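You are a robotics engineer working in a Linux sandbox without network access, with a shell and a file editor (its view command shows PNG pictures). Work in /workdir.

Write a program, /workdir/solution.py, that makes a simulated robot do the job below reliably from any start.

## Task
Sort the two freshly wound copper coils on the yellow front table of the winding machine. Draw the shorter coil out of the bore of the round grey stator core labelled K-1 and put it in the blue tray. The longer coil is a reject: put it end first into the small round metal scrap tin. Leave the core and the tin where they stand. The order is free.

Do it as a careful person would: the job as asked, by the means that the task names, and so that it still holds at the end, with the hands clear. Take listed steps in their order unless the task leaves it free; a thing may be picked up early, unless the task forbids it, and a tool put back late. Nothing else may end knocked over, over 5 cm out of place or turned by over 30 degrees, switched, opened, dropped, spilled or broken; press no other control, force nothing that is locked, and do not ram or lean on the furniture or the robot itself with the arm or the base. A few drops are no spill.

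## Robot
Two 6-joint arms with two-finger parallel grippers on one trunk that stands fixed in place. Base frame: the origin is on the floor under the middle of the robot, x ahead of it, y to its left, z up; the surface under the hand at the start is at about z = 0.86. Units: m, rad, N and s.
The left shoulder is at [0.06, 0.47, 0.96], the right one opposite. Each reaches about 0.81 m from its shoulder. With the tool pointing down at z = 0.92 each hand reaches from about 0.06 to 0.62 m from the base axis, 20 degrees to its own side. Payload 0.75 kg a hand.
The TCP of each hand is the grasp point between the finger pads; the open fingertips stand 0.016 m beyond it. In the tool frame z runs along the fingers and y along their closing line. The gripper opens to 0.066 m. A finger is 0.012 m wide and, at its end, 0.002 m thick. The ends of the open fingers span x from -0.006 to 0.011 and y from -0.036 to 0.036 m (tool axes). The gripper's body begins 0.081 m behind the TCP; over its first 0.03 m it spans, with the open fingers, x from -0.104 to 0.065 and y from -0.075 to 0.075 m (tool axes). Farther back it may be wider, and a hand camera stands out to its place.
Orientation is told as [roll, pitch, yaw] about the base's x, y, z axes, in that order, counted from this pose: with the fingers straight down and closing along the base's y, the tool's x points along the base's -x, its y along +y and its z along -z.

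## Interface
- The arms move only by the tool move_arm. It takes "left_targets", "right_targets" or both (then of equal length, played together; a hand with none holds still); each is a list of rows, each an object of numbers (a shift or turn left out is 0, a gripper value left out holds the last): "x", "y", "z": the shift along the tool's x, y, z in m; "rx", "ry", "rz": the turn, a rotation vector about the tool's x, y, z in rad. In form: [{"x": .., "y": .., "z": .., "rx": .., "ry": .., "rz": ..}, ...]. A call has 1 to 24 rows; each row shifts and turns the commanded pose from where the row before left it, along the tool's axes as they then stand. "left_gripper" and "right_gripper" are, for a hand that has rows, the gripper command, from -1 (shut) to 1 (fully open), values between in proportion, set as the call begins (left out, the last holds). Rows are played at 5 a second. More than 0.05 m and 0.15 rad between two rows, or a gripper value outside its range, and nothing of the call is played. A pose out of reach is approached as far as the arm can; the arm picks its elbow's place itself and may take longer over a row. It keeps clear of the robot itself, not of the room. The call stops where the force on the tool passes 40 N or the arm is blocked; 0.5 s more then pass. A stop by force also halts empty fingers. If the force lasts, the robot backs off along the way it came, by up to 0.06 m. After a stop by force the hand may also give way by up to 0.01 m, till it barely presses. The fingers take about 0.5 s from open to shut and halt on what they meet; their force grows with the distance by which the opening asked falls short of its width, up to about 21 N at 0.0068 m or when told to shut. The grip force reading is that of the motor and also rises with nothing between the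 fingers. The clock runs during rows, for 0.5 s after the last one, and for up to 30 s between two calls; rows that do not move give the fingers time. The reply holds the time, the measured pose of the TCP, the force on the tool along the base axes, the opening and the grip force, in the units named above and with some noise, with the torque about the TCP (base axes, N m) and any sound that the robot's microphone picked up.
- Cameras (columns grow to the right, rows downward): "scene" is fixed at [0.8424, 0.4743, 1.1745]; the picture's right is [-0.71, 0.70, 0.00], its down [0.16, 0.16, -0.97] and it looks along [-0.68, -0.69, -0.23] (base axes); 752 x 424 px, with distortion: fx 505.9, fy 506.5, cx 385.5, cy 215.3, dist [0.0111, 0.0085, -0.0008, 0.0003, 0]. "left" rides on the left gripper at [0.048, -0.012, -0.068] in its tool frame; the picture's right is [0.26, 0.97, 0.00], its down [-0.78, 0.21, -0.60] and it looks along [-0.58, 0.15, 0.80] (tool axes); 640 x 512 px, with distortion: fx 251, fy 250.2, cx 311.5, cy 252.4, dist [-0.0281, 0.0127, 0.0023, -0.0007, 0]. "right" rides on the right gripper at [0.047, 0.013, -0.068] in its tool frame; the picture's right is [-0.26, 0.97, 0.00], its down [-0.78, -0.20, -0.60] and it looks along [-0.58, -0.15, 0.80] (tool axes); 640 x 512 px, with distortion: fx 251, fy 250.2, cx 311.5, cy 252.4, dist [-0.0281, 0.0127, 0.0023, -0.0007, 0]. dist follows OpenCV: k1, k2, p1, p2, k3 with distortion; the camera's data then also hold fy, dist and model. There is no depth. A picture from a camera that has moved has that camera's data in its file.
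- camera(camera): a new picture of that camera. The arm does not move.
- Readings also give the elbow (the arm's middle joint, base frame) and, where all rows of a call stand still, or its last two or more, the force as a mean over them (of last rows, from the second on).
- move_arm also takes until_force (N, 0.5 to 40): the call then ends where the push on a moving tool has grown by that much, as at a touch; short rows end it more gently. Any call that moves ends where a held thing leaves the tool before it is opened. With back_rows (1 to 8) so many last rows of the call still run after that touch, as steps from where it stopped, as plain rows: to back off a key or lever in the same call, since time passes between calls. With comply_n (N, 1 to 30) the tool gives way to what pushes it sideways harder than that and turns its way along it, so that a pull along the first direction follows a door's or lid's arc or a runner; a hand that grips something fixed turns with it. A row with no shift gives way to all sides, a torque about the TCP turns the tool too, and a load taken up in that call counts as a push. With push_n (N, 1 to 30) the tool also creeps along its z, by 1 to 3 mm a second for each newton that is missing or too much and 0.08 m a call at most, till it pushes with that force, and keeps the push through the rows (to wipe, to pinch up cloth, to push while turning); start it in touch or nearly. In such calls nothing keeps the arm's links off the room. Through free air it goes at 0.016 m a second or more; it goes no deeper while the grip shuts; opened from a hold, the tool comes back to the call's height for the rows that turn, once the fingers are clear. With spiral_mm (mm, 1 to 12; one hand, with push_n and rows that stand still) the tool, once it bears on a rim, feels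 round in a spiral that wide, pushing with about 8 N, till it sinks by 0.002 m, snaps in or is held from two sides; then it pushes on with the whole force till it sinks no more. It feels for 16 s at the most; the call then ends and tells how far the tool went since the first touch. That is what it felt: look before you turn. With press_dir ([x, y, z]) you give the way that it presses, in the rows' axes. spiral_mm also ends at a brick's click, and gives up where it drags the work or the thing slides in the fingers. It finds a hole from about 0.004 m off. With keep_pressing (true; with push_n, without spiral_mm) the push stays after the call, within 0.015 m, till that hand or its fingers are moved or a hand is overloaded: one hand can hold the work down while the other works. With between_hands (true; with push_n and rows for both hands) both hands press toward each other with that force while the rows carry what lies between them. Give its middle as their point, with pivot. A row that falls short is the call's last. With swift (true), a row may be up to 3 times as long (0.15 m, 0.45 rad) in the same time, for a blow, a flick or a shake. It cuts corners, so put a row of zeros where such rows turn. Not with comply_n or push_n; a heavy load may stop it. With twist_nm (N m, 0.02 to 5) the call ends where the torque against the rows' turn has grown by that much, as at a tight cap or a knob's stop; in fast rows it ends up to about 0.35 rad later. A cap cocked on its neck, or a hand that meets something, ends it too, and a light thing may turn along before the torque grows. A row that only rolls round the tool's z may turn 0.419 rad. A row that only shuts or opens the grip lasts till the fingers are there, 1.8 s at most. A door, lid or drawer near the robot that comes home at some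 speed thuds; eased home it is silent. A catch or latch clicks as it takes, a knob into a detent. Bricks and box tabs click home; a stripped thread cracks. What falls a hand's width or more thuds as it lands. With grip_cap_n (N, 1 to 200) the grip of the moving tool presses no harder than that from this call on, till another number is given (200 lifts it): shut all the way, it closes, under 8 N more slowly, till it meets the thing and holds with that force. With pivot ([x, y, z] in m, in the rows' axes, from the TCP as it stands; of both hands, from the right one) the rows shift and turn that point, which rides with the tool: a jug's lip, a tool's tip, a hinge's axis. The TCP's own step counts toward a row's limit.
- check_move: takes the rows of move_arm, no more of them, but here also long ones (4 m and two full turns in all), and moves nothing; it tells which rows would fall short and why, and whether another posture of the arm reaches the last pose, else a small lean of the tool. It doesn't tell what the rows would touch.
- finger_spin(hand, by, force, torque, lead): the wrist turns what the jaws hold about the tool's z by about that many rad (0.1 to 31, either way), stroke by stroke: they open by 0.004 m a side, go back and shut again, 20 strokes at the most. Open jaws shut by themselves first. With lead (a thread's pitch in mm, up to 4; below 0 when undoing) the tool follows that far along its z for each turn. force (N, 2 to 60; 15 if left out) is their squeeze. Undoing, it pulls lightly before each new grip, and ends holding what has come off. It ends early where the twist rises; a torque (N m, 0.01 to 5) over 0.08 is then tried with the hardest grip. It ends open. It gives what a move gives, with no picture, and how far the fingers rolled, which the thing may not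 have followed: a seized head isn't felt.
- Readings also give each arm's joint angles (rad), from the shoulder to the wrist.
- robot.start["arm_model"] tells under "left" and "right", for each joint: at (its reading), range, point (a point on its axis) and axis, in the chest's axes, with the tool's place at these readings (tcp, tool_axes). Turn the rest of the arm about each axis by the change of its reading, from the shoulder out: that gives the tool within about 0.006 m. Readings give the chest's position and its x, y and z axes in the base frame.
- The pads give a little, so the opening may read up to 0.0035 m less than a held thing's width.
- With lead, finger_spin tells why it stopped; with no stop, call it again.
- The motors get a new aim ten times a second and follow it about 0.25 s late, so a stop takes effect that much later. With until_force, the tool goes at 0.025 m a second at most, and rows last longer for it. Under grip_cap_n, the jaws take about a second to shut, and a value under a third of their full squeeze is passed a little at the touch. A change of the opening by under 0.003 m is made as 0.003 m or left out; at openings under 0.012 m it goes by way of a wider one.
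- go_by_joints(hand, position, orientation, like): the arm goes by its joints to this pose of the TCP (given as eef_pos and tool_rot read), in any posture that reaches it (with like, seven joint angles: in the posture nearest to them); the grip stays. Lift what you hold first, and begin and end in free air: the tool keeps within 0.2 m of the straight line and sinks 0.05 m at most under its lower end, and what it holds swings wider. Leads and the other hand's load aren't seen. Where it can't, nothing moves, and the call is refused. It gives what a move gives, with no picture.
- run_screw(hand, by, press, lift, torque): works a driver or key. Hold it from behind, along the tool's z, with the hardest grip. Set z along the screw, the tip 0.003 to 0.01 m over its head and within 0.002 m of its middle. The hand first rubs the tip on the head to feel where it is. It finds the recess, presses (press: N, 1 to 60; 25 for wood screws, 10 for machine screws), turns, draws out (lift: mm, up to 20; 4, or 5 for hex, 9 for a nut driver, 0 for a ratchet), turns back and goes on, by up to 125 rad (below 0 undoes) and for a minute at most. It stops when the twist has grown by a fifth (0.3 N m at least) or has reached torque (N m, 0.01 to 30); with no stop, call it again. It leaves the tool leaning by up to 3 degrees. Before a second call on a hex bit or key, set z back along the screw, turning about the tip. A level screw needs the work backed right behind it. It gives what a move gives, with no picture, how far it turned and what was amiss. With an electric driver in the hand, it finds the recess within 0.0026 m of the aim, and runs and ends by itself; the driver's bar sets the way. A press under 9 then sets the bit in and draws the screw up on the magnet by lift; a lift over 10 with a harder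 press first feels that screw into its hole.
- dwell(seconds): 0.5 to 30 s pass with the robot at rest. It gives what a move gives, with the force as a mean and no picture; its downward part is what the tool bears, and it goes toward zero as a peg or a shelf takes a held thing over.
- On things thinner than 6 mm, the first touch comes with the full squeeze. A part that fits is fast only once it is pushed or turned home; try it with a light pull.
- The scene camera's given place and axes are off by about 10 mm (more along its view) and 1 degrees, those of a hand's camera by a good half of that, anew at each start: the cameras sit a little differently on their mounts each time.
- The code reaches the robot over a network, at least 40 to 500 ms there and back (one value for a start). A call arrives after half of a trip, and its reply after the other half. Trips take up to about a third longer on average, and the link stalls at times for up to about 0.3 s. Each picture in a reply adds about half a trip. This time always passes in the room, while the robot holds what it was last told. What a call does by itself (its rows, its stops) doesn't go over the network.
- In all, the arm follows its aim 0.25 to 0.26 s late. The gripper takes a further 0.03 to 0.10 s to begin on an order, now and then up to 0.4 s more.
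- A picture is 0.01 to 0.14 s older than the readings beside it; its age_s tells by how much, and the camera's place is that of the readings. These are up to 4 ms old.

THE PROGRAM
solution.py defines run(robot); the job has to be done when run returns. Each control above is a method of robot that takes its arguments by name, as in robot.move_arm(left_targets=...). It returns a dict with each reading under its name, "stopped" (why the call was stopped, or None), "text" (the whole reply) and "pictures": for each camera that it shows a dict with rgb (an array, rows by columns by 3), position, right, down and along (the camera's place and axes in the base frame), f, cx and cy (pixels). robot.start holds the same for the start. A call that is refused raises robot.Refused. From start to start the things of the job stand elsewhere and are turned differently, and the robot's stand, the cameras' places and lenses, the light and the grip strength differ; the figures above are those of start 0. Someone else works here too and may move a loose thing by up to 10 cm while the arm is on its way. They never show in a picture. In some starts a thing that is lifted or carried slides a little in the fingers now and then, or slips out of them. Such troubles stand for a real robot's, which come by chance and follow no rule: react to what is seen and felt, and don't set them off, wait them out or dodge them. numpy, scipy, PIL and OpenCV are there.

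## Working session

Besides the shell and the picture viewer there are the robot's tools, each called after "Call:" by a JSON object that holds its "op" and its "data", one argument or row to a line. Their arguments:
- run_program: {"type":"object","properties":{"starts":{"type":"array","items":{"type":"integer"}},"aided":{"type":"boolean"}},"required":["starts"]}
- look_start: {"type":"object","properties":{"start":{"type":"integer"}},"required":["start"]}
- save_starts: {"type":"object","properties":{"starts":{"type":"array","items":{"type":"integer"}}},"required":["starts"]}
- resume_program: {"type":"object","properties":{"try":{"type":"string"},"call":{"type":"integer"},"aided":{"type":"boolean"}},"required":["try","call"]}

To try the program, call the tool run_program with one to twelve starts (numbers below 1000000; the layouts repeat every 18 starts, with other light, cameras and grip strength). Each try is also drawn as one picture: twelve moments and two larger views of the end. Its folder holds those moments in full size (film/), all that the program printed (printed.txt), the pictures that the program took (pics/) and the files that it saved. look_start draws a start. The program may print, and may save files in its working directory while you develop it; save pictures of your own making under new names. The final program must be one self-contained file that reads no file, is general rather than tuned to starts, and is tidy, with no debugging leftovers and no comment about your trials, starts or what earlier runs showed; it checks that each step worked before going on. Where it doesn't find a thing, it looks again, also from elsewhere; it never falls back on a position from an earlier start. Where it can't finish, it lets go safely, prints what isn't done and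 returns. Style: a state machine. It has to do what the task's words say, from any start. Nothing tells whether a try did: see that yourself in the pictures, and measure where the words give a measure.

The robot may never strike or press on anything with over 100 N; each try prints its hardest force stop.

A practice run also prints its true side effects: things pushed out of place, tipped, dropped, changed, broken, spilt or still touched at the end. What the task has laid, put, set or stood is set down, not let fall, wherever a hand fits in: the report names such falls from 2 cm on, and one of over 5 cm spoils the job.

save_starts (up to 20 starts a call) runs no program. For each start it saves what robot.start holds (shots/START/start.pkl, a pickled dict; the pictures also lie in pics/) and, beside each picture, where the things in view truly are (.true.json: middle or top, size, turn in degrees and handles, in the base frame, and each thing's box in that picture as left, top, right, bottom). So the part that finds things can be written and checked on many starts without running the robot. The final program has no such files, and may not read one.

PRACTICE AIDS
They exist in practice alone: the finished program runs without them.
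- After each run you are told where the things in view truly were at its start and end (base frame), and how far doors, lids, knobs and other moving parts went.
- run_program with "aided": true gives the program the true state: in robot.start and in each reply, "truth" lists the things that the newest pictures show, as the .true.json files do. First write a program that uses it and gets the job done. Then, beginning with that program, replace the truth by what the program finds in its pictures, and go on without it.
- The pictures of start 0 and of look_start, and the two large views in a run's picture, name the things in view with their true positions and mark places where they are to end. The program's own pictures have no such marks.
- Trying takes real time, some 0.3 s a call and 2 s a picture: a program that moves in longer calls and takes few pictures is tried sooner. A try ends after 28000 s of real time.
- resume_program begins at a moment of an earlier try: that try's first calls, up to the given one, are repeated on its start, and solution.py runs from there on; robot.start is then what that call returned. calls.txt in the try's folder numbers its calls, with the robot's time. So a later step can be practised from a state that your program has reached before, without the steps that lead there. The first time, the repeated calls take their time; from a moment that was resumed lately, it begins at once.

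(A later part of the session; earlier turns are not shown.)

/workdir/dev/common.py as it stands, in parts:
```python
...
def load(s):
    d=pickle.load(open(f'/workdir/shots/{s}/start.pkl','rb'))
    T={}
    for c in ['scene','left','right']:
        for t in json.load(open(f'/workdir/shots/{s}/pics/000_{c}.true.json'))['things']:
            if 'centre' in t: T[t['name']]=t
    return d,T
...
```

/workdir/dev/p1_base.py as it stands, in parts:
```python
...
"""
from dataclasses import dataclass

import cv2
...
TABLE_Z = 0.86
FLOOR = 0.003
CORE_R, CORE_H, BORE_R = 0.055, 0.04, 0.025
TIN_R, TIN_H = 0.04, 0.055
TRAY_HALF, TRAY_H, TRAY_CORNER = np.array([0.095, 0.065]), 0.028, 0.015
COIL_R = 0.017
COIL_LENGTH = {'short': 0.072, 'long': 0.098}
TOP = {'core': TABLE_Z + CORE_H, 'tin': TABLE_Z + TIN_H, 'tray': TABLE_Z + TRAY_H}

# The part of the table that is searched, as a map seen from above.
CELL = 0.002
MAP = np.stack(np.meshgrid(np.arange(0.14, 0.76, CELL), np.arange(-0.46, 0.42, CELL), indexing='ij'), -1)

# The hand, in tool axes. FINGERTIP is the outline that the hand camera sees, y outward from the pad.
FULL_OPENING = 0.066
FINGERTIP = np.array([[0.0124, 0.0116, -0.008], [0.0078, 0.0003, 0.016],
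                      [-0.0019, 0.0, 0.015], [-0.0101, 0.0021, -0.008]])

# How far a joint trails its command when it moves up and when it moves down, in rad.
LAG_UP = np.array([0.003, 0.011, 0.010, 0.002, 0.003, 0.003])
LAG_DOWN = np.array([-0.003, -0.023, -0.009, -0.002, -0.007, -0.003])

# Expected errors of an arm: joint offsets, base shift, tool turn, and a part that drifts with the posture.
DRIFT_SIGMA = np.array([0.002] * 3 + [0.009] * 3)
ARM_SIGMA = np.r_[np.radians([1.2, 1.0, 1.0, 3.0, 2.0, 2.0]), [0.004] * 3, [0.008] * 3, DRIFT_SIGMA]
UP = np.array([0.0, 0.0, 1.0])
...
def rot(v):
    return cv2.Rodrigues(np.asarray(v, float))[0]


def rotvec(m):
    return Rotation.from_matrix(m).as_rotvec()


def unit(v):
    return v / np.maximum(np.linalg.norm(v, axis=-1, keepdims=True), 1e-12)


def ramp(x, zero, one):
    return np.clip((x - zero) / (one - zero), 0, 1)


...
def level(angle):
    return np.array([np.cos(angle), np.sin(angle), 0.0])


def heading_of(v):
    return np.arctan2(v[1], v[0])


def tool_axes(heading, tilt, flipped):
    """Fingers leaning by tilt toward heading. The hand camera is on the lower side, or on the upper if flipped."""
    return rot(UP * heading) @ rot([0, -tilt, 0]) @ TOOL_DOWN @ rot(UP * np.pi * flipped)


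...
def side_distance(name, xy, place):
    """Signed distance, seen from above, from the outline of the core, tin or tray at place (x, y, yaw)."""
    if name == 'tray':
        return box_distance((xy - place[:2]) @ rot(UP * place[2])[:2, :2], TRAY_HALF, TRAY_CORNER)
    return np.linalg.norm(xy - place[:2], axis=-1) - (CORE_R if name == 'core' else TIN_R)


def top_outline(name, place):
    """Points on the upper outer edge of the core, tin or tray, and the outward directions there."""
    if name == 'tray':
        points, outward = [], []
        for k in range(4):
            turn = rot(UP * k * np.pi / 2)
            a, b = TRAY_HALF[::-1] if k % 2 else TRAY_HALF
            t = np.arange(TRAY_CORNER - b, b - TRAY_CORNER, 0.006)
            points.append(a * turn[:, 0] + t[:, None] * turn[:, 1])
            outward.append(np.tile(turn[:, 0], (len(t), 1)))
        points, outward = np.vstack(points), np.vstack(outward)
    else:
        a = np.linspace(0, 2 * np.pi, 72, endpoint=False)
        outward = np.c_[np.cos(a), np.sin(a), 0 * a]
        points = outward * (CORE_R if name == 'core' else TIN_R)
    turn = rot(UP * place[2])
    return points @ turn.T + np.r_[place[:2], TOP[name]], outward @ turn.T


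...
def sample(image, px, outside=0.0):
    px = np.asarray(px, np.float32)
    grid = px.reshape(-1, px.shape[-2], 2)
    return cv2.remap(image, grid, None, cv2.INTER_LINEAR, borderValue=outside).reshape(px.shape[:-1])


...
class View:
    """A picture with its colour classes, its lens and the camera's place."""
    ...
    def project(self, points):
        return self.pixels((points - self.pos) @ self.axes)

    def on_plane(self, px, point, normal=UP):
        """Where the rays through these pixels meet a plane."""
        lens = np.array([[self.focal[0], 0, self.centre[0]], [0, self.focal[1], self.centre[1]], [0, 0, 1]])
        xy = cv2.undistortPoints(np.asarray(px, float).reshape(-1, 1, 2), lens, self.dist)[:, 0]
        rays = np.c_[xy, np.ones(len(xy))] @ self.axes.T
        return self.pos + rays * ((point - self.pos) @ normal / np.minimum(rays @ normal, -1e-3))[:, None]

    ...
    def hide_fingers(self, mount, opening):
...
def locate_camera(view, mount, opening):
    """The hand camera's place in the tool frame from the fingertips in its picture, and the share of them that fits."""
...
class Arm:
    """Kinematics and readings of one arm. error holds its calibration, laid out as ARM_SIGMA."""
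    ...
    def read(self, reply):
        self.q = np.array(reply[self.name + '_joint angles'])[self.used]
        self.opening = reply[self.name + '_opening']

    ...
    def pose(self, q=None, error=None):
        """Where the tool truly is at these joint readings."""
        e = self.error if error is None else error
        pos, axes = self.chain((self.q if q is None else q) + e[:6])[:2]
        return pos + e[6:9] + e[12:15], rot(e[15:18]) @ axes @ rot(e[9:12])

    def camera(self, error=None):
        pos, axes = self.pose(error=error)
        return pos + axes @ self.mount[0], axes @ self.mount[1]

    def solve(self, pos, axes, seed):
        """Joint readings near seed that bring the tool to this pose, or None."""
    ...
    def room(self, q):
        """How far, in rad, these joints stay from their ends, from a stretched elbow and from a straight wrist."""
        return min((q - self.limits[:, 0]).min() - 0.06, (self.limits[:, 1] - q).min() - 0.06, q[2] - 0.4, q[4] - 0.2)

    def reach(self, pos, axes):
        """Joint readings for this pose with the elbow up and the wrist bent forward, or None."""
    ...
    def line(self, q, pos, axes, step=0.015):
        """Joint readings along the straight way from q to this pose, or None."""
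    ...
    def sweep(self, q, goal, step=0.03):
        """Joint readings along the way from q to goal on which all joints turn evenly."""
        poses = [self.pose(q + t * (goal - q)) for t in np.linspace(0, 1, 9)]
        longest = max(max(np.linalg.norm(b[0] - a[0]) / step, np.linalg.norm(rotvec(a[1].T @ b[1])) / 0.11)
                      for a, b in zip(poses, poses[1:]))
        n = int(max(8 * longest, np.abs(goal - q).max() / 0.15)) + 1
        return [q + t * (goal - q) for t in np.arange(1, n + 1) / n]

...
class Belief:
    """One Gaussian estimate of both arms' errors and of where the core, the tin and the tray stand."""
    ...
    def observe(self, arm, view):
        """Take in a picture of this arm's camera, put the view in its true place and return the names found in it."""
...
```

```bash
cd /workdir/dev; df -h /workdir | tail -1; cat > p2_coils.py <<'EOF'


# ---------------------------------------------------------------- coils

@dataclass
class Coil:
    """A coil: its middle, the way to one end (the lower, if it stands), and what it is in or on."""
    name: str
    centre: np.ndarray
    axis: np.ndarray
    where: str

    def spine(self, inset=0.0, n=9):
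        half = COIL_LENGTH[self.name] / 2 - inset
        return self.centre + np.linspace(-half, half, n)[:, None] * self.axis

    def points(self):
        u, v = np.linalg.svd(self.axis[None])[2][1:]
        a = np.linspace(0, 2 * np.pi, 12, endpoint=False)[:, None]
        return (self.spine()[:, None] + COIL_R * (np.cos(a) * u + np.sin(a) * v)).reshape(-1, 3)

    def distance(self, points):
        along = (points - self.centre) @ self.axis
        across = np.linalg.norm(points - self.centre - along[..., None] * self.axis, axis=-1)
        return solid(across - COIL_R, np.abs(along) - COIL_LENGTH[self.name] / 2)

    def gripped(self, pos, axes):
        """The coil in the axes of a tool at this pose, once the fingers have centred it."""
        return Coil(self.name, (self.centre - pos) @ axes * [1, 0, 1], unit(self.axis @ axes * [1, 0, 1]), 'hand')

    def carried(self, pos, axes):
        return Coil(self.name, pos + axes @ self.centre, axes @ self.axis, 'hand')


def copper_patches(view):
    """The convex outlines, in pixels, of the copper patches that neither the fingers nor the picture's edge cut."""
    mask = cv2.morphologyEx((view.copper * view.clear).astype(np.uint8), cv2.MORPH_CLOSE, np.ones((3, 3)))
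    mask = cv2.morphologyEx(mask, cv2.MORPH_OPEN, np.ones((3, 3)))
    free = cv2.erode(view.clear, np.ones((5, 5)), borderValue=0)
    contours = cv2.findContours(mask, cv2.RETR_EXTERNAL, cv2.CHAIN_APPROX_NONE)[0]
    return [cv2.convexHull(c)[:, 0] for c in contours if len(c) > 60 and sample(free, c[:, 0]).mean() > 0.95]


def footprint(view, outline, point, normal, half_height):
    """The outline, seen from above, of a body that reaches half_height to both sides of a plane and fills this patch."""
    low, high = (view.on_plane(outline, point + h * normal, normal) - h * normal for h in (-half_height, half_height))
    area, shape = cv2.intersectConvexConvex(*(cv2.convexHull(1000 * p[:, :2].astype(np.float32)) for p in (low, high)))
    return shape[:, 0] / 1000 if area > 300 else None


def extent(shape, direction):
    """The middle and the size of a shape along a level direction."""
    d = shape @ direction[:2]
    return (d.max(0) + d.min(0)) / 2, d.max(0) - d.min(0)


def standing_coil(view, outline, name, where, place):
    """The coil, if this patch shows one that stands in the core's bore or in the tin."""
    length, inner = COIL_LENGTH[name], (CORE_R if where == 'core' else TIN_R) - WALL[where]
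    top_z = TABLE_Z + max(length - 0.018, TOP[where] - TABLE_Z)
    shape = footprint(view, outline, UP * (top_z - 0.003), UP, 0.003)
    if shape is None:
        return None
    shape = shape - place[:2]
    if not 0.7 * COIL_R < np.linalg.norm(shape, axis=1).max() < inner + 0.6 * (top_z - TOP[where]) + 0.006:
        return None
    toward = level(heading_of(shape.max(0) + shape.min(0)))
    aside = np.cross(UP, toward)
    offset = max((shape @ toward[:2]).max() - COIL_R - 0.002, 0)
    top = np.r_[place[:2], top_z] + offset * toward + extent(shape, aside)[0] * aside
    axis = unit(np.r_[place[:2], (TABLE_Z + TOP[where]) / 2] - top)
    return Coil(name, top + axis * (length / 2 - 0.010), axis, where)


def lying_coil(view, outline, places):
    """The coil, if this patch shows one that lies on the table, in the tray or against a thing."""
    centre, normal = UP * (TABLE_Z + COIL_R), UP
    yaws, slopes = np.radians(np.arange(-90, 90, 0.5)), np.tan(np.radians(np.arange(-45, 46, 3)))
    for _ in range(3):
        shape = footprint(view, outline, centre, normal, 0.008)
        if shape is None:
            return None
        along = level(yaws[extent(shape, np.array([-np.sin(yaws), np.cos(yaws)]))[1].argmin()])
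        aside = np.cross(UP, along)
        (a, length), (b, width) = extent(shape, along), extent(shape, aside)
        centre = a * along + b * aside
        s = np.linspace(-0.38, 0.38, 41) * length
        under = ground((centre + s[:, None, None] * along + np.array([[-0.007], [0], [0.007]]) * aside)[..., :2], places)
        heights = (under.max(1) - slopes[:, None] * s).max(1) + COIL_R * np.hypot(1, slopes)
        centre[2], axis = heights.min(), unit(along + UP * slopes[heights.argmin()])
        normal = np.cross(axis, aside)
    length /= axis @ along
    if not (0.025 < width < 0.05 and 0.055 < length < 0.118 and (MAP[0, 0] < centre[:2]).all() and (centre[:2] < MAP[-1, -1]).all()):
        return None
    coil = Coil(min(COIL_LENGTH, key=lambda name: abs(COIL_LENGTH[name] - length)), centre, axis, 'table')
    if 'tray' in places and side_distance('tray', coil.spine(0.005)[:, :2], places['tray']).max() < 0:
        coil.where = 'tray'
    return coil


def find_coils(view, places):
    """The coils that this picture shows whole and from above, by name."""
    coils = {}
    for outline in copper_patches(view):
        if unit(view.pos - view.on_plane(outline.mean(0), UP * TABLE_Z)[0])[2] < 0.7:
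            continue
        standing = [standing_coil(view, outline, name, where, places[where])
                    for name, where in (('short', 'core'), ('long', 'tin')) if where in places]
        coil = next(filter(None, standing), None) or lying_coil(view, outline, places)
        if coil:
            coils[coil.name] = coil
    return coils


def copper_share(view, coil):
    """The share of the coil's place that shows copper, or None if that place cannot be seen."""
    points = coil.points()
    points = points[points[:, 2] > TOP[coil.where]] if coil.where in ('core', 'tin') else points
    px = view.project(points.mean(0) + 0.8 * (points - points.mean(0)))
    seen = sample(view.clear, px)
    return (sample(view.copper, px) * seen).sum() / seen.sum() if seen.mean() > 0.5 else None
EOF
cat > p3_plan.py <<'EOF'


# ---------------------------------------------------------------- planning

@dataclass
class Pose:
    """A planned pose of a hand, the opening that goes with it, and the coil as it then sits in the tool frame."""
    arm: Arm
    pos: np.ndarray
    axes: np.ndarray
    opening: float
    held: Coil
    cost: float


def hand_points(opening):
    """Points on the fingers and on the body of the hand, in tool axes."""
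    z = np.linspace(FINGER[0, 0], FINGER[-1, 0], 25)
    back, front, thickness = (np.interp(-z, -FINGER[:, 0], column) for column in FINGER.T[1:])
    fingers = [np.c_[back + t * (front - back), side * (opening / 2 + out * thickness), z]
               for t in (0, 0.33, 0.67, 1) for out in (0, 1) for side in (-1, 1)]
    body = [np.stack(np.meshgrid(*(np.linspace(a, b, 2 + int((b - a) / 0.025)) for a, b in box)), -1).reshape(-1, 3)
            for box in HAND_BODY]
    return np.vstack(fingers), np.vstack(body)


class Planner:
    """Chooses grasps, placings and ways by the arms' reach and by their clearance from what is on the table."""

    def __init__(self, places, coils, panel):
        self.places, self.coils, self.panel = places, coils, panel

    def wall_distance(self, points):
        d = [solid(np.abs(side_distance(name, points[..., :2], place) + WALL[name] / 2) - WALL[name] / 2,
                   points[..., 2] - TOP[name]) for name, place in self.places.items()]
        beside_panel = np.maximum(self.panel[0] - points[..., 0], points[..., 1] - self.panel[1])
        return np.min(d + [solid(beside_panel, points[..., 2] - self.panel[2])], 0)

    def distance(self, points):
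        return np.min([self.wall_distance(points)] + [coil.distance(points) for coil in self.coils], 0)

    def clearance(self, pos, axes, hand, held=None):
        """The least gap of the hand and of what it holds; the hand's body counts as larger than it is."""
        fingers, body = (pos + points @ axes.T for points in hand)
        gaps = [self.distance(fingers).min(), self.distance(body).min() - 0.005, body[:, 2].min() - TABLE_Z - 0.02]
        return min(gaps + ([self.distance(held.carried(pos, axes).points()).min()] if held else []))

    def strain(self, arm, pos, axes):
        """A cost for holding this pose and for hovering over it; infinite out of reach."""
        low = arm.reach(pos, axes)
        high = None if low is None else arm.solve(pos + HOVER * UP, axes, low)
        if high is None:
            return np.inf
        bend = min(low[2], high[2])
        return 2 * ramp(min(arm.room(low), arm.room(high)), 0.3, 0.0) ** 2 + 2 * ramp(bend, 1.2, 0.4) ** 2

    def grasp_poses(self, coil):
        """Poses that close on the coil near one end, each with the coil's axis toward its free end and a cost."""
        if coil.where in ('core', 'tin'):
            grip = coil.centre - coil.axis * (COIL_LENGTH[coil.name] / 2 - 0.010)
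            for heading in np.radians(np.arange(0, 360, 15)):
                for tilt in np.radians([20, 30, 40]):
                    axes = tool_axes(heading, tilt, True)
                    pos = grip - 0.006 * level(heading)
                    pos[2] = max(grip[2] - 0.006, TOP[coil.where] + 0.003 - (hand_points(0)[0] @ axes[2]).min())
                    yield pos, axes, coil.axis, 6 * abs(coil.axis @ axes[:, 1]) + abs(tilt - 0.7)
            return
        for axis in (coil.axis, -coil.axis):
            pos = coil.centre - 0.012 * axis * (coil.name == 'long') + 0.005 * UP
            for tilt in np.radians([10, 20, 30, 40]):
                for roll in np.radians([0, -10, 10]):
                    axes = rot(roll * axis) @ tool_axes(heading_of(axis), tilt + np.arcsin(axis[2]), True)
                    yield pos, axes, axis, 2 * abs(tilt - 0.52) + 4 * abs(roll)

    def grasps(self, coil, arms):
        """The possible grasps, the best first."""
        hands = {opening: hand_points(opening) for opening in (FULL_OPENING, 0.056, 0.048)}
        grasps = []
        for pos, axes, axis, cost in self.grasp_poses(coil):
            gaps = {opening: min(self.clearance(pos + h * UP, axes, hand) for h in (0, 0.015, 0.03))
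                    for opening, hand in hands.items()}
            costs = {opening: 4 * ramp(gap, 0.003 if coil.where == 'core' else 0.008, -0.004) ** 2 + 30 * (FULL_OPENING - opening)
                     for opening, gap in gaps.items()}
            opening = min(costs, key=costs.get)
            if gaps[opening] > -0.004:
                held = replace(coil, axis=axis).gripped(pos, axes)
                grasps += [Pose(arm, pos, axes, opening, held, cost + costs[opening] + self.strain(arm, pos, axes))
                           for arm in arms]
        return sorted((grasp for grasp in grasps if grasp.cost < np.inf), key=lambda grasp: grasp.cost)

    def placing_poses(self, held, goal):
        """Poses that stand the held coil in the tin or lay it in the tray, each with a cost."""
        target = np.r_[self.places[goal][:2], 0.0]
        for heading in np.radians(np.arange(0, 360, 10)):
            for flipped in (False, True):
                for tilt in np.radians(np.arange(5, 81, 5)):
                    axes = tool_axes(heading, tilt, flipped)
                    coil = held.carried(np.zeros(3), axes)
                    slope = np.arcsin(min(abs(coil.axis[2]), 1))
                    lowest = coil.points()[:, 2].min()
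                    if goal == 'tin' and slope > np.radians(68):
                        middle = coil.centre + coil.axis * (lowest + TIN_H / 2 - coil.centre[2]) / coil.axis[2]
                        cost = 10 * (np.pi / 2 - slope) ** 2
                    elif goal == 'tray' and slope < np.radians(33):
                        middle, cost = coil.centre, 5 * slope ** 2
                    else:
                        continue
                    yield (target - middle) * [1, 1, 0] + UP * (TABLE_Z + FLOOR - lowest), axes, cost

    def placing(self, arm, held, goal):
        """The best pose in which to let go of the held coil, or None."""
        opening = 0.048
        hand, options = hand_points(opening), []
        for pos, axes, cost in self.placing_poses(held, goal):
            if np.linalg.norm(pos - 0.2 * axes[:, 2] - arm.points[0]) < 0.62:
                gaps = {rise: self.clearance(pos + rise * UP, axes, hand, held) for rise in (0.0, 0.004, 0.008, 0.012)}
                costs = {rise: 4 * ramp(gap, 0.010, -0.002) ** 2 + 120 * rise for rise, gap in gaps.items()}
                rise = min(costs, key=costs.get)
                if gaps[rise] > 0:
                    options.append(Pose(arm, pos + rise * UP, axes, opening, held, cost + costs[rise]))
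        best = None
        for option in sorted(options, key=lambda option: option.cost):
            if best and option.cost > best.cost:
                break
            option.cost += self.strain(arm, option.pos, option.axes)
            if option.cost < (best.cost if best else np.inf):
                best = option
        return best

    def grasp(self, coil, arms, goal):
        """The best grasp from which the same hand can also place the coil, or None."""
        best, placing_costs = None, {}
        for grasp in self.grasps(coil, arms):
            if best and grasp.cost > best.cost:
                break
            kind = (grasp.arm.name, round(10 * heading_of(grasp.held.axis[::2])))
            if kind not in placing_costs:
                placing = self.placing(grasp.arm, grasp.held, goal)
                placing_costs[kind] = placing.cost if placing else np.inf
            grasp.cost += placing_costs[kind]
            if grasp.cost < (best.cost if best else np.inf):
                best = grasp
        return best

    def way(self, arm, pos, axes, held):
        """Joint readings along a way to this pose that passes over everything, or None."""
        here, here_axes = arm.pose()
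        hand = hand_points(FULL_OPENING)
        for height in min(here[2], pos[2]) + np.arange(0, 0.2, 0.02):
            up = arm.line(arm.q, np.r_[here[:2], max(here[2], height)], here_axes)
            over = arm.reach(np.r_[pos[:2], max(pos[2], height)], axes)
            down = None if over is None else arm.line(over, pos, axes)
            if up and down:
                across = arm.sweep(up[-1], over)
                poses = [arm.pose(q) for q in across]
                if all(self.clearance(*pose, hand, held) > 0.018 and pose[0][2] > TABLE_Z + 0.08 for pose in poses):
                    return up[:len(up) * (height > here[2])] + across + down[:len(down) * (height > pos[2])]
        return None
EOF
python - <<'EOF'
import re
s=open('p1_base.py').read()
s=s.replace("from dataclasses import dataclass\n","from dataclasses import dataclass, replace\n")
s=s.replace("'tray': TABLE_Z + TRAY_H}\n","'tray': TABLE_Z + TRAY_H}\nWALL = {'core': CORE_R - BORE_R, 'tin': 0.002, 'tray': 0.005}\nGOAL = {'short': 'tray', 'long': 'tin'}\n\n# The near corner of the machine's control panel, from the core's middle, and the height of its knobs.\nPANEL = np.array([0.15, -0.35, TABLE_Z + 0.075])\n")
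s=s.replace("[-0.0101, 0.0021, -0.008]])\n","""[-0.0101, 0.0021, -0.008]])
# Sections of a finger (z, least x, greatest x, thickness) and boxes round the rest of the hand (x, y and z ranges).
FINGER = np.array([[0.016, -0.002, 0.008, 0.002], [-0.008, -0.010, 0.0125, 0.012],
                   [-0.048, -0.025, 0.025, 0.027], [-0.081, -0.022, 0.022, 0.030]])
HAND_BODY = [[(-0.022, 0.03), (-0.075, 0.075), (-0.115, -0.081)], [(-0.104, -0.03), (-0.025, 0.025), (-0.135, -0.098)],
             [(0.045, 0.063), (-0.02, 0.02), (-0.085, -0.070)], [(-0.04, 0.04), (-0.04, 0.04), (-0.2, -0.115)]]
HOVER = 0.08
""")
s=s.replace('''def top_outline(name, place):''','''def solid(a, b):
    """Signed distance from a body that is bounded in two ways, at right angles, with signed distances a and b."""
    return np.hypot(np.maximum(a, 0), np.maximum(b, 0)) + np.minimum(np.maximum(a, b), 0)


def ground(xy, places):
    """The height of the table, or of the core, tin or tray where they stand."""
    z = np.full(xy.shape[:-1], TABLE_Z)
    for name, place in places.items():
        d = side_distance(name, xy, place)
        z = np.where(d < 0, np.where(d > -WALL[name], TOP[name], TABLE_Z + FLOOR), z)
    return z


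def top_outline(name, place):''')
open('p1_base.py','w').write(s)
EOF
cat > t_plan.py <<'EOF'
import sys,time
from common import load
exec(''.join(open(f).read() for f in ('p1_base.py','p2_coils.py','p3_plan.py')))
np.set_printoptions(precision=3,suppress=True,linewidth=200)
NAME={'core':'bare stator core','tin':'scrap tin','tray':'coil tray'}
def desc(p):
    if p is None: return 'NONE'
    z=p.axes[:,2];q=p.arm.reach(p.pos,p.axes)
    return '%s h%4.0f t%2.0f f%d r%3.0f z%.3f o%.3f c%.1f q%s'%(p.arm.name[0],np.degrees(heading_of(z)),np.degrees(np.arccos(-z[2])),p.axes[2,0]>0,np.degrees(np.arcsin(p.axes[2,1])),p.pos[2],p.opening,p.cost,np.round(q[2:],1))
for s in range(18):
    d,T=load(s);arms={h:Arm(h,d) for h in ('left','right')}
    places={n:np.r_[T[NAME[n]]['centre'][:2],np.radians(T[NAME[n]]['yaw'])] for n in NAME}
    C={'short':Coil('short',np.array(T['short copper coil']['centre']),np.array([.259,0,-.966]),'core'),'long':Coil('long',np.array(T['tall copper coil']['centre']),np.array([1.,0,0]),'table')}
    for n in C:
        t=time.time()
        P=Planner(places,[c for m,c in C.items() if m!=n],np.r_[places['core'][:2],0]+PANEL)
        g=P.grasp(C[n],arms.values(),GOAL[n]);t=time.time()-t
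        p=P.placing(g.arm,g.held,GOAL[n]) if g else None
        w=None
        if p:
            g.arm.q=g.arm.reach(g.pos+HOVER*UP,g.axes);w=P.way(g.arm,p.pos+HOVER*UP,p.axes,g.held)
        print(s,n[0],'%.0fs'%t,desc(g),'|',desc(p),'gap %.3f'%P.clearance(p.pos,p.axes,hand_points(p.opening),p.held) if p else '',w and (len(w),round(max(g.arm.pose(q)[0][2] for q in w),3)))
EOF
python t_plan.py
```

```text
/dev/vda        252G  1.6G   80G   2% /
0 s 2s l h   0 t40 f1 r  0 z0.917 o0.066 c0.3 q[ 1.4 -0.8  1.  -1.6] | l h -70 t50 f0 r  0 z0.901 o0.048 c0.3 q[ 1.5  1.1  0.6 -1.5] gap 0.010 (30, np.float64(1.041))
0 l 2s r h   0 t40 f1 r  0 z0.881 o0.048 c1.5 q[ 2.2 -1.1  0.6 -1.3] | r h   0 t40 f0 r  0 z0.927 o0.048 c0.6 q[ 1.9 -0.9  0.8  1.5] gap 0.007 (29, np.float64(1.007))
1 s 2s l h   0 t40 f1 r  0 z0.917 o0.066 c0.3 q[ 1.7 -0.8  0.9 -1.5] | l h -70 t50 f0 r  0 z0.901 o0.048 c0.3 q[ 1.6  1.2  0.6 -1.6] gap 0.010 (30, np.float64(1.041))
1 l 2s r h   0 t30 f1 r  0 z0.881 o0.066 c0.8 q[ 2.  -0.7  0.7 -1.7] | r h   0 t50 f0 r  0 z0.927 o0.048 c0.8 q[ 1.4 -1.   0.8  1.5] gap 0.006 (29, np.float64(1.007))
2 s 2s l h   0 t40 f1 r  0 z0.917 o0.066 c0.3 q[ 1.9 -0.9  0.9 -1.5] | l h -70 t50 f0 r  0 z0.901 o0.048 c0.3 q[ 1.7  1.2  0.7 -1.7] gap 0.010 (29, np.float64(1.041))
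2 l 2s r h   0 t30 f1 r  0 z0.881 o0.066 c0.8 q[ 1.8 -0.6  0.8 -1.7] | r h   0 t50 f0 r  0 z0.927 o0.048 c0.8 q[ 1.5 -1.   1.   1.7] gap 0.006 (30, np.float64(1.007))
3 s 2s l h   0 t40 f1 r  0 z0.917 o0.066 c0.3 q[ 1.8 -0.8  1.  -1.4] | l h -70 t50 f0 r  0 z0.901 o0.048 c0.3 q[ 1.9  1.3  0.5 -1.7] gap 0.010 (31, np.float64(1.041))
3 l 2s r h   0 t30 f1 r  0 z0.881 o0.066 c0.8 q[ 2.1 -0.7  0.7 -1.6] | r h   0 t50 f0 r  0 z0.927 o0.048 c0.8 q[ 1.8 -1.1  1.   1.9] gap 0.006 (30, np.float64(1.007))
4 s 1s l h   0 t40 f1 r  0 z0.917 o0.066 c0.3 q[ 1.7 -0.8  0.9 -1.5] | l h -70 t50 f0 r  0 z0.901 o0.048 c0.3 q[ 1.6  1.2  0.6 -1.6] gap 0.010 (30, np.float64(1.041))
4 l 2s r h   0 t30 f1 r  0 z0.881 o0.066 c0.8 q[ 2.  -0.7  0.7 -1.7] | r h   0 t50 f0 r  0 z0.927 o0.048 c0.8 q[ 1.5 -1.   0.7  1.5] gap 0.006 (29, np.float64(1.007))
5 s 1s l h   0 t40 f1 r  0 z0.917 o0.066 c0.3 q[ 1.8 -0.8  1.  -1.4] | l h -70 t50 f0 r  0 z0.901 o0.048 c0.3 q[ 1.9  1.3  0.5 -1.7] gap 0.010 (31, np.float64(1.041))
5 l 2s r h   0 t30 f1 r  0 z0.881 o0.066 c0.8 q[ 2.1 -0.7  0.7 -1.6] | r h   0 t50 f0 r  0 z0.927 o0.048 c0.8 q[ 1.8 -1.   1.1  2. ] gap 0.006 (30, np.float64(1.007))
6 s 1s l h   0 t40 f1 r  0 z0.917 o0.066 c0.3 q[ 1.8 -0.8  0.8 -1.6] | l h -70 t50 f0 r  0 z0.901 o0.048 c0.3 q[ 1.5  1.1  0.8 -1.7] gap 0.010 (29, np.float64(1.041))
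6 l 2s r h   0 t30 f1 r  0 z0.881 o0.066 c0.8 q[ 1.7 -0.6  0.8 -1.9] | r h  10 t50 f0 r  0 z0.927 o0.048 c0.8 q[ 1.4 -1.   0.8  1.5] gap 0.006 (28, np.float64(1.007))
7 s 1s l h   0 t40 f1 r  0 z0.917 o0.066 c0.3 q[ 1.3 -0.8  1.  -1.7] | l h -70 t50 f0 r  0 z0.901 o0.048 c0.3 q[ 1.4  1.   0.7 -1.4] gap 0.010 (30, np.float64(1.041))
7 l 1s r h   0 t30 f1 r  0 z0.881 o0.066 c0.8 q[ 2.  -0.6  0.6 -1.9] | r h   0 t50 f0 r  0 z0.927 o0.048 c0.8 q[ 1.6 -1.   0.7  1.5] gap 0.006 (29, np.float64(1.007))
8 s 1s l h   0 t40 f1 r  0 z0.917 o0.066 c0.3 q[ 1.6 -0.8  0.9 -1.6] | l h -70 t50 f0 r  0 z0.901 o0.048 c0.3 q[ 1.3  1.   0.7 -1.4] gap 0.016 (29, np.float64(1.041))
8 l 1s r h   0 t30 f1 r  0 z0.881 o0.066 c0.8 q[ 1.9 -0.6  0.7 -1.9] | r h   0 t50 f0 r  0 z0.927 o0.048 c0.8 q[ 1.4 -1.   0.7  1.4] gap 0.006 (29, np.float64(1.007))
9 s 1s l h   0 t40 f1 r  0 z0.917 o0.066 c0.3 q[ 1.7 -0.8  0.9 -1.5] | l h -70 t50 f0 r  0 z0.901 o0.048 c0.3 q[ 1.8  1.2  0.7 -1.8] gap 0.010 (30, np.float64(1.041))
9 l 1s r h   0 t30 f1 r  0 z0.881 o0.066 c0.8 q[ 2.  -0.7  0.7 -1.7] | r h  70 t50 f0 r  0 z0.927 o0.048 c0.8 q[ 1.3  0.8  0.5 -1.1] gap 0.006 (26, np.float64(1.021))
10 s 2s l h   0 t40 f1 r  0 z0.917 o0.066 c0.3 q[ 1.4 -0.8  1.  -1.6] | l h -70 t50 f0 r  0 z0.901 o0.048 c0.3 q[ 1.5  1.1  0.6 -1.5] gap 0.010 (30, np.float64(1.041))
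10 l 2s r h   0 t30 f1 r  0 z0.881 o0.066 c0.8 q[ 2.2 -0.7  0.6 -1.8] | r h   0 t50 f0 r  0 z0.927 o0.048 c0.8 q[ 1.9 -1.1  0.9  1.9] gap 0.006 (30, np.float64(1.007))
11 s 1s l h   0 t40 f1 r  0 z0.917 o0.066 c0.3 q[ 1.7 -0.8  0.9 -1.5] | l h -90 t50 f0 r  0 z0.901 o0.048 c0.3 q[ 1.3  1.   1.  -1.7] gap 0.014 (27, np.float64(1.041))
11 l 2s r h   0 t30 f1 r  0 z0.881 o0.066 c0.8 q[ 2.  -0.7  0.7 -1.7] | r h   0 t50 f0 r  0 z0.927 o0.048 c0.8 q[ 1.7 -1.   1.   1.8] gap 0.006 (30, np.float64(1.007))
12 s 1s l h   0 t40 f1 r  0 z0.917 o0.066 c0.3 q[ 1.8 -0.8  1.  -1.4] | l h -70 t50 f0 r  0 z0.901 o0.048 c0.3 q[ 1.9  1.3  0.5 -1.7] gap 0.010 (31, np.float64(1.041))
12 l 2s r h   0 t30 f1 r  0 z0.881 o0.066 c0.8 q[ 2.1 -0.7  0.7 -1.6] | r h   0 t50 f0 r  0 z0.927 o0.048 c0.8 q[ 1.8 -1.1  1.   1.9] gap 0.006 (30, np.float64(1.007))
13 s 1s l h   0 t40 f1 r  0 z0.917 o0.066 c0.3 q[ 1.7 -0.8  0.9 -1.5] | l h -70 t50 f0 r  0 z0.901 o0.048 c0.3 q[ 1.7  1.2  0.6 -1.6] gap 0.013 (30, np.float64(1.041))
13 l 1s r h   0 t30 f1 r  0 z0.881 o0.066 c0.8 q[ 2.  -0.7  0.7 -1.7] | r h   0 t50 f0 r  0 z0.927 o0.048 c0.8 q[ 1.3 -1.   0.8  1.5] gap 0.006 (30, np.float64(1.007))
14 s 1s l h   0 t40 f1 r  0 z0.917 o0.066 c0.3 q[ 1.7 -0.8  0.9 -1.5] | l h -70 t50 f0 r  0 z0.901 o0.048 c0.3 q[ 1.6  1.2  0.6 -1.6] gap 0.010 (30, np.float64(1.041))
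14 l 2s r h   0 t30 f1 r  0 z0.881 o0.066 c0.8 q[ 2.  -0.7  0.7 -1.7] | r h   0 t50 f0 r  0 z0.927 o0.048 c0.8 q[ 1.7 -1.1  0.8  1.7] gap 0.006 (30, np.float64(1.007))
15 s 1s l h   0 t40 f1 r  0 z0.917 o0.066 c0.3 q[ 1.9 -0.9  0.9 -1.5] | l h -70 t50 f0 r  0 z0.901 o0.048 c0.3 q[ 1.7  1.2  0.7 -1.7] gap 0.010 (29, np.float64(1.041))
15 l 2s r h   0 t30 f1 r  0 z0.881 o0.066 c0.8 q[ 1.8 -0.6  0.8 -1.7] | r h   0 t50 f0 r  0 z0.927 o0.048 c0.8 q[ 1.6 -1.   0.8  1.6] gap 0.006 (29, np.float64(1.007))
16 s 2s l h   0 t40 f1 r  0 z0.917 o0.066 c0.3 q[ 1.4 -0.8  1.  -1.6] | l h -70 t50 f0 r  0 z0.901 o0.048 c0.3 q[ 1.5  1.1  0.6 -1.5] gap 0.010 (30, np.float64(1.041))
16 l 2s r h   0 t30 f1 r  0 z0.881 o0.066 c0.8 q[ 2.2 -0.7  0.6 -1.8] | r h   0 t50 f0 r  0 z0.927 o0.048 c0.8 q[ 1.9 -1.2  0.5  1.6] gap 0.006 (30, np.float64(1.007))
17 s 1s l h   0 t40 f1 r  0 z0.917 o0.066 c0.3 q[ 1.8 -0.8  1.  -1.4] | l h -70 t50 f0 r  0 z0.901 o0.048 c0.3 q[ 1.9  1.3  0.5 -1.7] gap 0.010 (31, np.float64(1.041))
17 l 2s r h   0 t30 f1 r  0 z0.881 o0.066 c0.8 q[ 2.1 -0.7  0.7 -1.6] | r h   0 t50 f0 r  0 z0.927 o0.048 c0.8 q[ 1.5 -1.   0.9  1.6] gap 0.006 (29, np.float64(1.007))
```

```bash
cd /workdir/dev; cat > p4_job.py <<'EOF'


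# ---------------------------------------------------------------- the job

class Trouble(Exception):
    """A step did not go as planned."""


class Job:
    """The state machine. Each state is a method that returns the next state."""

    def __init__(self, robot):
        self.robot = robot
        self.arms = {name: Arm(name, robot.start) for name in ('right', 'left')}
        self.belief = Belief(self.arms)
        self.coils = {}
        self.panel = None
        self.tries = dict.fromkeys(GOAL, 0)
        self.name = None
        self.arm = None
        self.plan = None
        self.held = None

    def run(self):
        state = self.begin
        while state:
            try:
                state = state()
            except (Trouble, self.robot.Refused) as trouble:
                print(f'{state.__name__}: {trouble}')
                state = None if state == self.finish else self.recover if state != self.recover else self.finish

    # Looking

    def take_in(self, arm, view):
        view.hide_fingers(arm.mount, arm.opening)
        found = self.belief.observe(arm, view)
        places = self.belief.places
        if self.panel is None and 'core' in places:
            self.panel = np.r_[places['core'][:2], 0] + PANEL
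        seen = {name: coil for name, coil in find_coils(view, places).items() if not (self.held and name == self.name)}
        shares = {name: copper_share(view, coil) for name, coil in self.coils.items()}
        self.coils = {name: coil for name, coil in self.coils.items() if shares[name] is None or shares[name] > 0.15} | seen
        return view, found | set(seen)

    def look(self, arm):
        """Take a picture and update what is known. Returns the view and the names of the things measured in it."""
        return self.take_in(arm, View(self.robot.camera(camera=arm.name)['pictures'][arm.name]))

    def planner(self, without=None):
        coils = [coil for name, coil in self.coils.items() if name != without]
        return Planner(self.belief.places, coils, PANEL + UP * -1 if self.panel is None else self.panel)

    def done(self, name):
        return name in self.coils and self.coils[name].where == GOAL[name]

    # Moving

    def call(self, arm, rows, **options):
        reply = self.robot.move_arm(**{arm.name + '_targets': rows}, **options)
        for each in self.arms.values():
            each.read(reply)
        if reply['stopped'] or 'out of reach' in reply['text']:
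            arm.command = arm.q.copy()
            raise Trouble(reply['stopped'] or 'out of reach')
        if self.held and arm is self.arm and arm.opening < GRIP_RANGE[0]:
            raise Trouble('the coil has left the fingers')

    def follow(self, arm, way):
        if way is None:
            raise Trouble('no way to the next pose')
        rows = arm.rows(way)
        rows.append((STILL, rows[-1][1]))
        for part in np.array_split(np.arange(len(rows)), (len(rows) + 23) // 24):
            arm.command = rows[part[-1]][1]
            self.call(arm, [rows[i][0] for i in part])

    def straight(self, arm, pos, axes, step=0.012, tolerance=None):
        """Go along a straight line; with a tolerance, correct until the readings show the tool that near to pos."""
        way = arm.line(arm.q, pos, axes, step)
        self.follow(arm, way)
        for _ in range(3 if tolerance else 0):
            if np.linalg.norm(arm.pose()[0] - pos) < tolerance:
                break
            self.follow(arm, way[-1:])

    def rise(self, arm, height):
        pos, axes = arm.pose()
        if height > pos[2]:
            self.straight(arm, np.r_[pos[:2], height], axes)

    def travel(self, arm, pos, axes):
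        """Go over everything to a pose, with the other arm out of the way."""
        for other in self.arms.values():
            if other is not arm:
                self.park(other)
        self.follow(arm, self.planner().way(arm, pos, axes, self.held))

    def park(self, arm):
        pos = PARK * [1, arm.side, 1]
        if np.linalg.norm(arm.pose()[0] - pos) > 0.04:
            self.follow(arm, self.planner().way(arm, pos, tool_axes(0, 0.3, True), None))

    def grip(self, arm, opening):
        self.call(arm, [STILL] * 3, **{arm.name + '_gripper': 2 * opening / FULL_OPENING - 1})

    def close_in(self, plan, near):
        """One step toward the pose that lies near over a plan. True if the hand stands there already."""
        pos, axes = plan.arm.pose()
        miss, turn = plan.pos + near * UP - pos, np.linalg.norm(rotvec(axes.T @ plan.axes))
        if np.linalg.norm(miss[:2]) < 0.004 and abs(miss[2]) < 0.012 and turn < 0.07:
            return True
        if np.linalg.norm(miss[:2]) < 0.025 and turn < 0.25 and miss[2] > -0.08:
            self.straight(plan.arm, plan.pos + near * UP, plan.axes, tolerance=0.002)
        else:
            self.travel(plan.arm, plan.pos + HOVER * UP, plan.axes)
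        return False

    # States

    def begin(self):
        """Find each hand camera's place on its hand and take in the first pictures."""
        for name, arm in self.arms.items():
            view = View(self.robot.start['pictures'][name])
            pos, fit = locate_camera(view, arm.mount, arm.opening)
            arm.mount = (pos, arm.mount[1])
            self.take_in(arm, view)
        return self.choose

    def choose(self):
        for self.name in GOAL:
            if not self.done(self.name) and self.tries[self.name] < MAX_TRIES:
                self.tries[self.name] += 1
                return self.search
        return self.finish

    def search(self):
        """Look down from one place after another until the coil and all other things are known."""
        lookouts = sorted(LOOKOUTS, key=lambda lookout: lookout[0] != ('left' if self.name == 'short' else 'right'))
        for name, pos in lookouts:
            self.travel(self.arms[name], np.array(pos), tool_axes(0, 0.5, True))
            self.look(self.arms[name])
            if self.name in self.coils and len(self.belief.places) == len(TOP):
                return self.choose if self.done(self.name) else self.approach
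        raise Trouble(f'the {self.name} coil or its goal is not found')

    def approach(self):
        """Bring the open hand just over the coil, looking and planning anew after each step."""
        seen = set()
        for _ in range(8):
            if self.name not in self.coils or GOAL[self.name] not in self.belief.places:
                return self.search
            self.plan = self.planner(without=self.name).grasp(self.coils[self.name], self.arms.values(), GOAL[self.name])
            if self.plan is None:
                raise Trouble(f'no grasp for the {self.name} coil')
            self.arm = self.plan.arm
            if self.close_in(self.plan, 0.035) and self.name in seen:
                return self.grasp
            seen = self.look(self.arm)[1]
        raise Trouble(f'the hand does not get over the {self.name} coil')

    def grasp(self):
        arm, plan = self.arm, self.plan
        if plan.opening < FULL_OPENING:
            self.grip(arm, plan.opening)
        self.straight(arm, plan.pos, plan.axes, 0.007, tolerance=0.002)
        self.look(arm)
        coil = self.coils.get(self.name)
        if coil is None or coil.distance(plan.pos + 0.008 * plan.axes[:, 2]) > 0:
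            raise Trouble(f'the {self.name} coil is no longer between the fingers')
        expected = plan.held.carried(plan.pos, plan.axes)
        self.grip(arm, 0.0)
        if not GRIP_RANGE[0] < arm.opening < GRIP_RANGE[1]:
            raise Trouble(f'the fingers stopped at {arm.opening:.3f} m')
        self.held = expected.gripped(*arm.pose())
        self.look(arm)
        return self.lift

    def lift(self):
        coil = self.coils.pop(self.name, None)
        pos, axes = self.arm.pose()
        out = unit(UP - coil.axis) if coil and coil.where in ('core', 'tin') else UP
        self.straight(self.arm, pos + HOVER * out, axes, 0.008)
        self.look(self.arm)
        return self.carry

    def carry(self):
        """Bring the coil just over its goal, looking and planning anew after each step."""
        goal, seen = GOAL[self.name], set()
        for _ in range(8):
            if goal not in self.belief.places:
                raise Trouble(f'the {goal} is not found')
            self.plan = self.planner().placing(self.arm, self.held, goal)
            if self.plan is None:
                raise Trouble(f'no way to put the {self.name} coil in the {goal}')
            if self.close_in(self.plan, TOP[goal] - TABLE_Z + 0.008):
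                return self.set_down
            seen = self.look(self.arm)[1]
        raise Trouble(f'the hand does not get over the {goal}')

    def set_down(self):
        arm, plan = self.arm, self.plan
        self.straight(arm, plan.pos, plan.axes, 0.007, tolerance=0.002)
        self.look(arm)
        self.held = None
        self.grip(arm, plan.opening)
        self.rise(arm, plan.pos[2] + HOVER)
        self.grip(arm, FULL_OPENING)
        return self.inspect

    def inspect(self):
        pos = np.r_[self.belief.places[GOAL[self.name]][:2] - [0.03, 0], 1.02]
        self.travel(self.arm, pos, tool_axes(0, 0.5, True))
        self.look(self.arm)
        return self.choose

    def recover(self):
        if self.arm:
            self.held = None
            self.grip(self.arm, FULL_OPENING)
            self.rise(self.arm, 1.0)
        return self.choose

    def finish(self):
        for arm in self.arms.values():
            self.park(arm)
        for name, goal in GOAL.items():
            if not self.done(name):
                print(f'Not done: the {name} coil is not in the {goal}.')


def run(robot):
    Job(robot).run()
EOF
python - <<'EOF'
s=open('p1_base.py').read()
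s=s.replace("HOVER = 0.08\n","""
HOVER = 0.08
GRIP_RANGE = (0.022, 0.046)
MAX_TRIES = 5
PARK = np.array([0.24, 0.32, 1.08])
LOOKOUTS = [('left', (0.38, 0.06, 1.06)), ('right', (0.38, -0.15, 1.06)), ('left', (0.46, 0.20, 1.08)),
            ('right', (0.46, -0.25, 1.08))]
STILL = {'x': 0.0}
""")
open('p1_base.py','w').write(s)
s=open('p3_plan.py').read()
s=s.replace("""        bend = min(low[2], high[2])
        return 2 * ramp(min(arm.room(low), arm.room(high)), 0.3, 0.0) ** 2 + 2 * ramp(bend, 1.2, 0.4) ** 2
""","""        room, bend = min(arm.room(low), arm.room(high)), min(low[2], high[2])
        turn = np.linalg.norm(rotvec(arm.pose()[1].T @ axes))
        return 2 * ramp(room, 0.3, 0.0) ** 2 + 2 * ramp(bend, 1.2, 0.4) ** 2 + min(2 * turn, 0.4)
""")
open('p3_plan.py','w').write(s)
EOF
cat > spy.py <<'EOF'


# ---- development logging only
import pickle as _pk, time as _time, traceback as _tb, sys as _sys, copy as _copy
np.set_printoptions(precision=3,suppress=True,linewidth=200)
def _pack(r):
    r=dict(r)
    if r.get('pictures'):
        r['pictures']={k:{**p,'rgb':cv2.imencode('.png',np.asarray(p['rgb']))[1]} for k,p in r['pictures'].items()}
    return r
class _Spy:
    def __init__(s,robot):
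        s._r=robot;s.start=robot.start;s.Refused=robot.Refused;s.log=[dict(call='start',reply=_pack(robot.start))];s.job=None
    def __getattr__(s,n):
        f=getattr(s._r,n)
        def g(**k):
            fr=_sys._getframe(1);st=[]
            while fr: st.append(fr.f_code.co_name);fr=fr.f_back
            j=s.job
            e=dict(call=n,args=k,stack=st[:st.index('run')][::-1],name=j.name,held=_copy.copy(j.held),coils=dict(j.coils),places=dict(j.belief.places),
                   error={h:a.error.copy() for h,a in j.arms.items()},mount={h:a.mount for h,a in j.arms.items()},q={h:a.q.copy() for h,a in j.arms.items()},
                   plan=j.plan and (j.plan.arm.name,j.plan.pos,j.plan.axes,j.plan.opening,j.plan.cost))
            for key in ('held',): e[key]=e[key] and dict(vars(e[key]))
            e['coils']={k_:dict(vars(c)) for k_,c in e['coils'].items()}
            s.log.append(e)
            r=f(**k);e['reply']=_pack(r)
            return r
        return g
def run(robot):
    s=_Spy(robot);j=Job.__new__(Job);s.job=j
    ti=Job.take_in
    def take_in(self,arm,view):
        r=ti(self,arm,view);s.log[-1].setdefault('seen',[]).append((arm.name,set(r[1]),view.pos,view.axes,dict(self.belief.places),{k:dict(vars(c)) for k,c in self.coils.items()}))
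        return r
    Job.take_in=take_in
    try:
        j.__init__(s);j.run()
    except Exception: _tb.print_exc(file=_sys.stdout)
    finally:
        Job.take_in=ti
        _pk.dump(s.log,open('log.pkl','wb'))
EOF
cat > build.sh <<'EOF'
#!/bin/bash
cd /workdir/dev
cat p1_base.py p2_coils.py p3_plan.py p4_job.py > final.py
if [ "$1" = final ]; then cp final.py ../solution.py; else cat final.py spy.py > ../solution.py; fi
python -c "import final" && wc -l ../solution.py
EOF
chmod +x build.sh; ./build.sh
```

```text
1069 ../solution.py
```

Call:
{"op": "run_program", "data": {
  "starts": [1],
  "aided": true
}}

```text
start 1: the program ran to its end; ended at 170 s after 61 calls; force stops 0; side effects: none; picture: runs/005_start1/film.png
truly, at the start (base frame, m): short copper coil middle [0.367, 0.07, 0.892], turned -90.0 degrees; coil tray top [0.52, 0.1, 0.863], turned -92.0 degrees; tall copper coil middle [0.39, -0.179, 0.876], turned -90.0 degrees; scrap tin middle [0.524, -0.098, 0.887], turned -151.0 degrees; bare stator core middle [0.37, 0.07, 0.88], turned -90.0 degrees; coil tray middle [0.52, 0.1, 0.874], turned -90.0 degrees; start button middle [0.562, -0.335, 0.925], slid to -0.0 (shut 0.0, open 0.005); station dial middle [0.622, -0.332, 0.926], turned to 0.0 degrees (shut 0.0, open 150.0)
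truly, at the end (base frame, m): short copper coil middle [0.521, 0.094, 0.882], turned 27.0 degrees; coil tray top [0.52, 0.1, 0.863], turned -92.0 degrees; tall copper coil middle [0.537, -0.101, 0.91], turned 13.0 degrees; scrap tin middle [0.529, -0.097, 0.887], turned -151.0 degrees; bare stator core middle [0.37, 0.07, 0.88], turned -90.0 degrees; station dial middle [0.622, -0.332, 0.926], turned to 0.0 degrees (shut 0.0, open 150.0); turns dial middle [0.622, -0.407, 0.926], turned to 60.0 degrees (shut 0.0, open 120.0); coil tray middle [0.52, 0.1, 0.874], turned -90.0 degrees; forms switch middle [0.622, -0.482, 0.926], turned to 0.0 degrees (shut 0.0, open 90.0); sponge middle [0.63, 0.3, 0.876]
truly, parts that move: start button slides from 0 (shut) to 5 (open) mm: -0 at the start, -0 to -0 on the way, -0 at the end; station dial turns from 0 (shut) to 150 (open) degrees: 0 at the start, 0 to 0 on the way, 0 at the end; turns dial turns from 0 (shut) to 120 (open) degrees: 60 at the start, 60 to 60 on the way, 60 at the end; air valve turns from 0 (shut) to 90 (open) degrees: 90 at the start, 90 to 90 on the way, 90 at the end; forms switch turns from 0 (shut) to 90 (open) degrees: 0 at the start, 0 to 0 on the way, 0 at the end
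```

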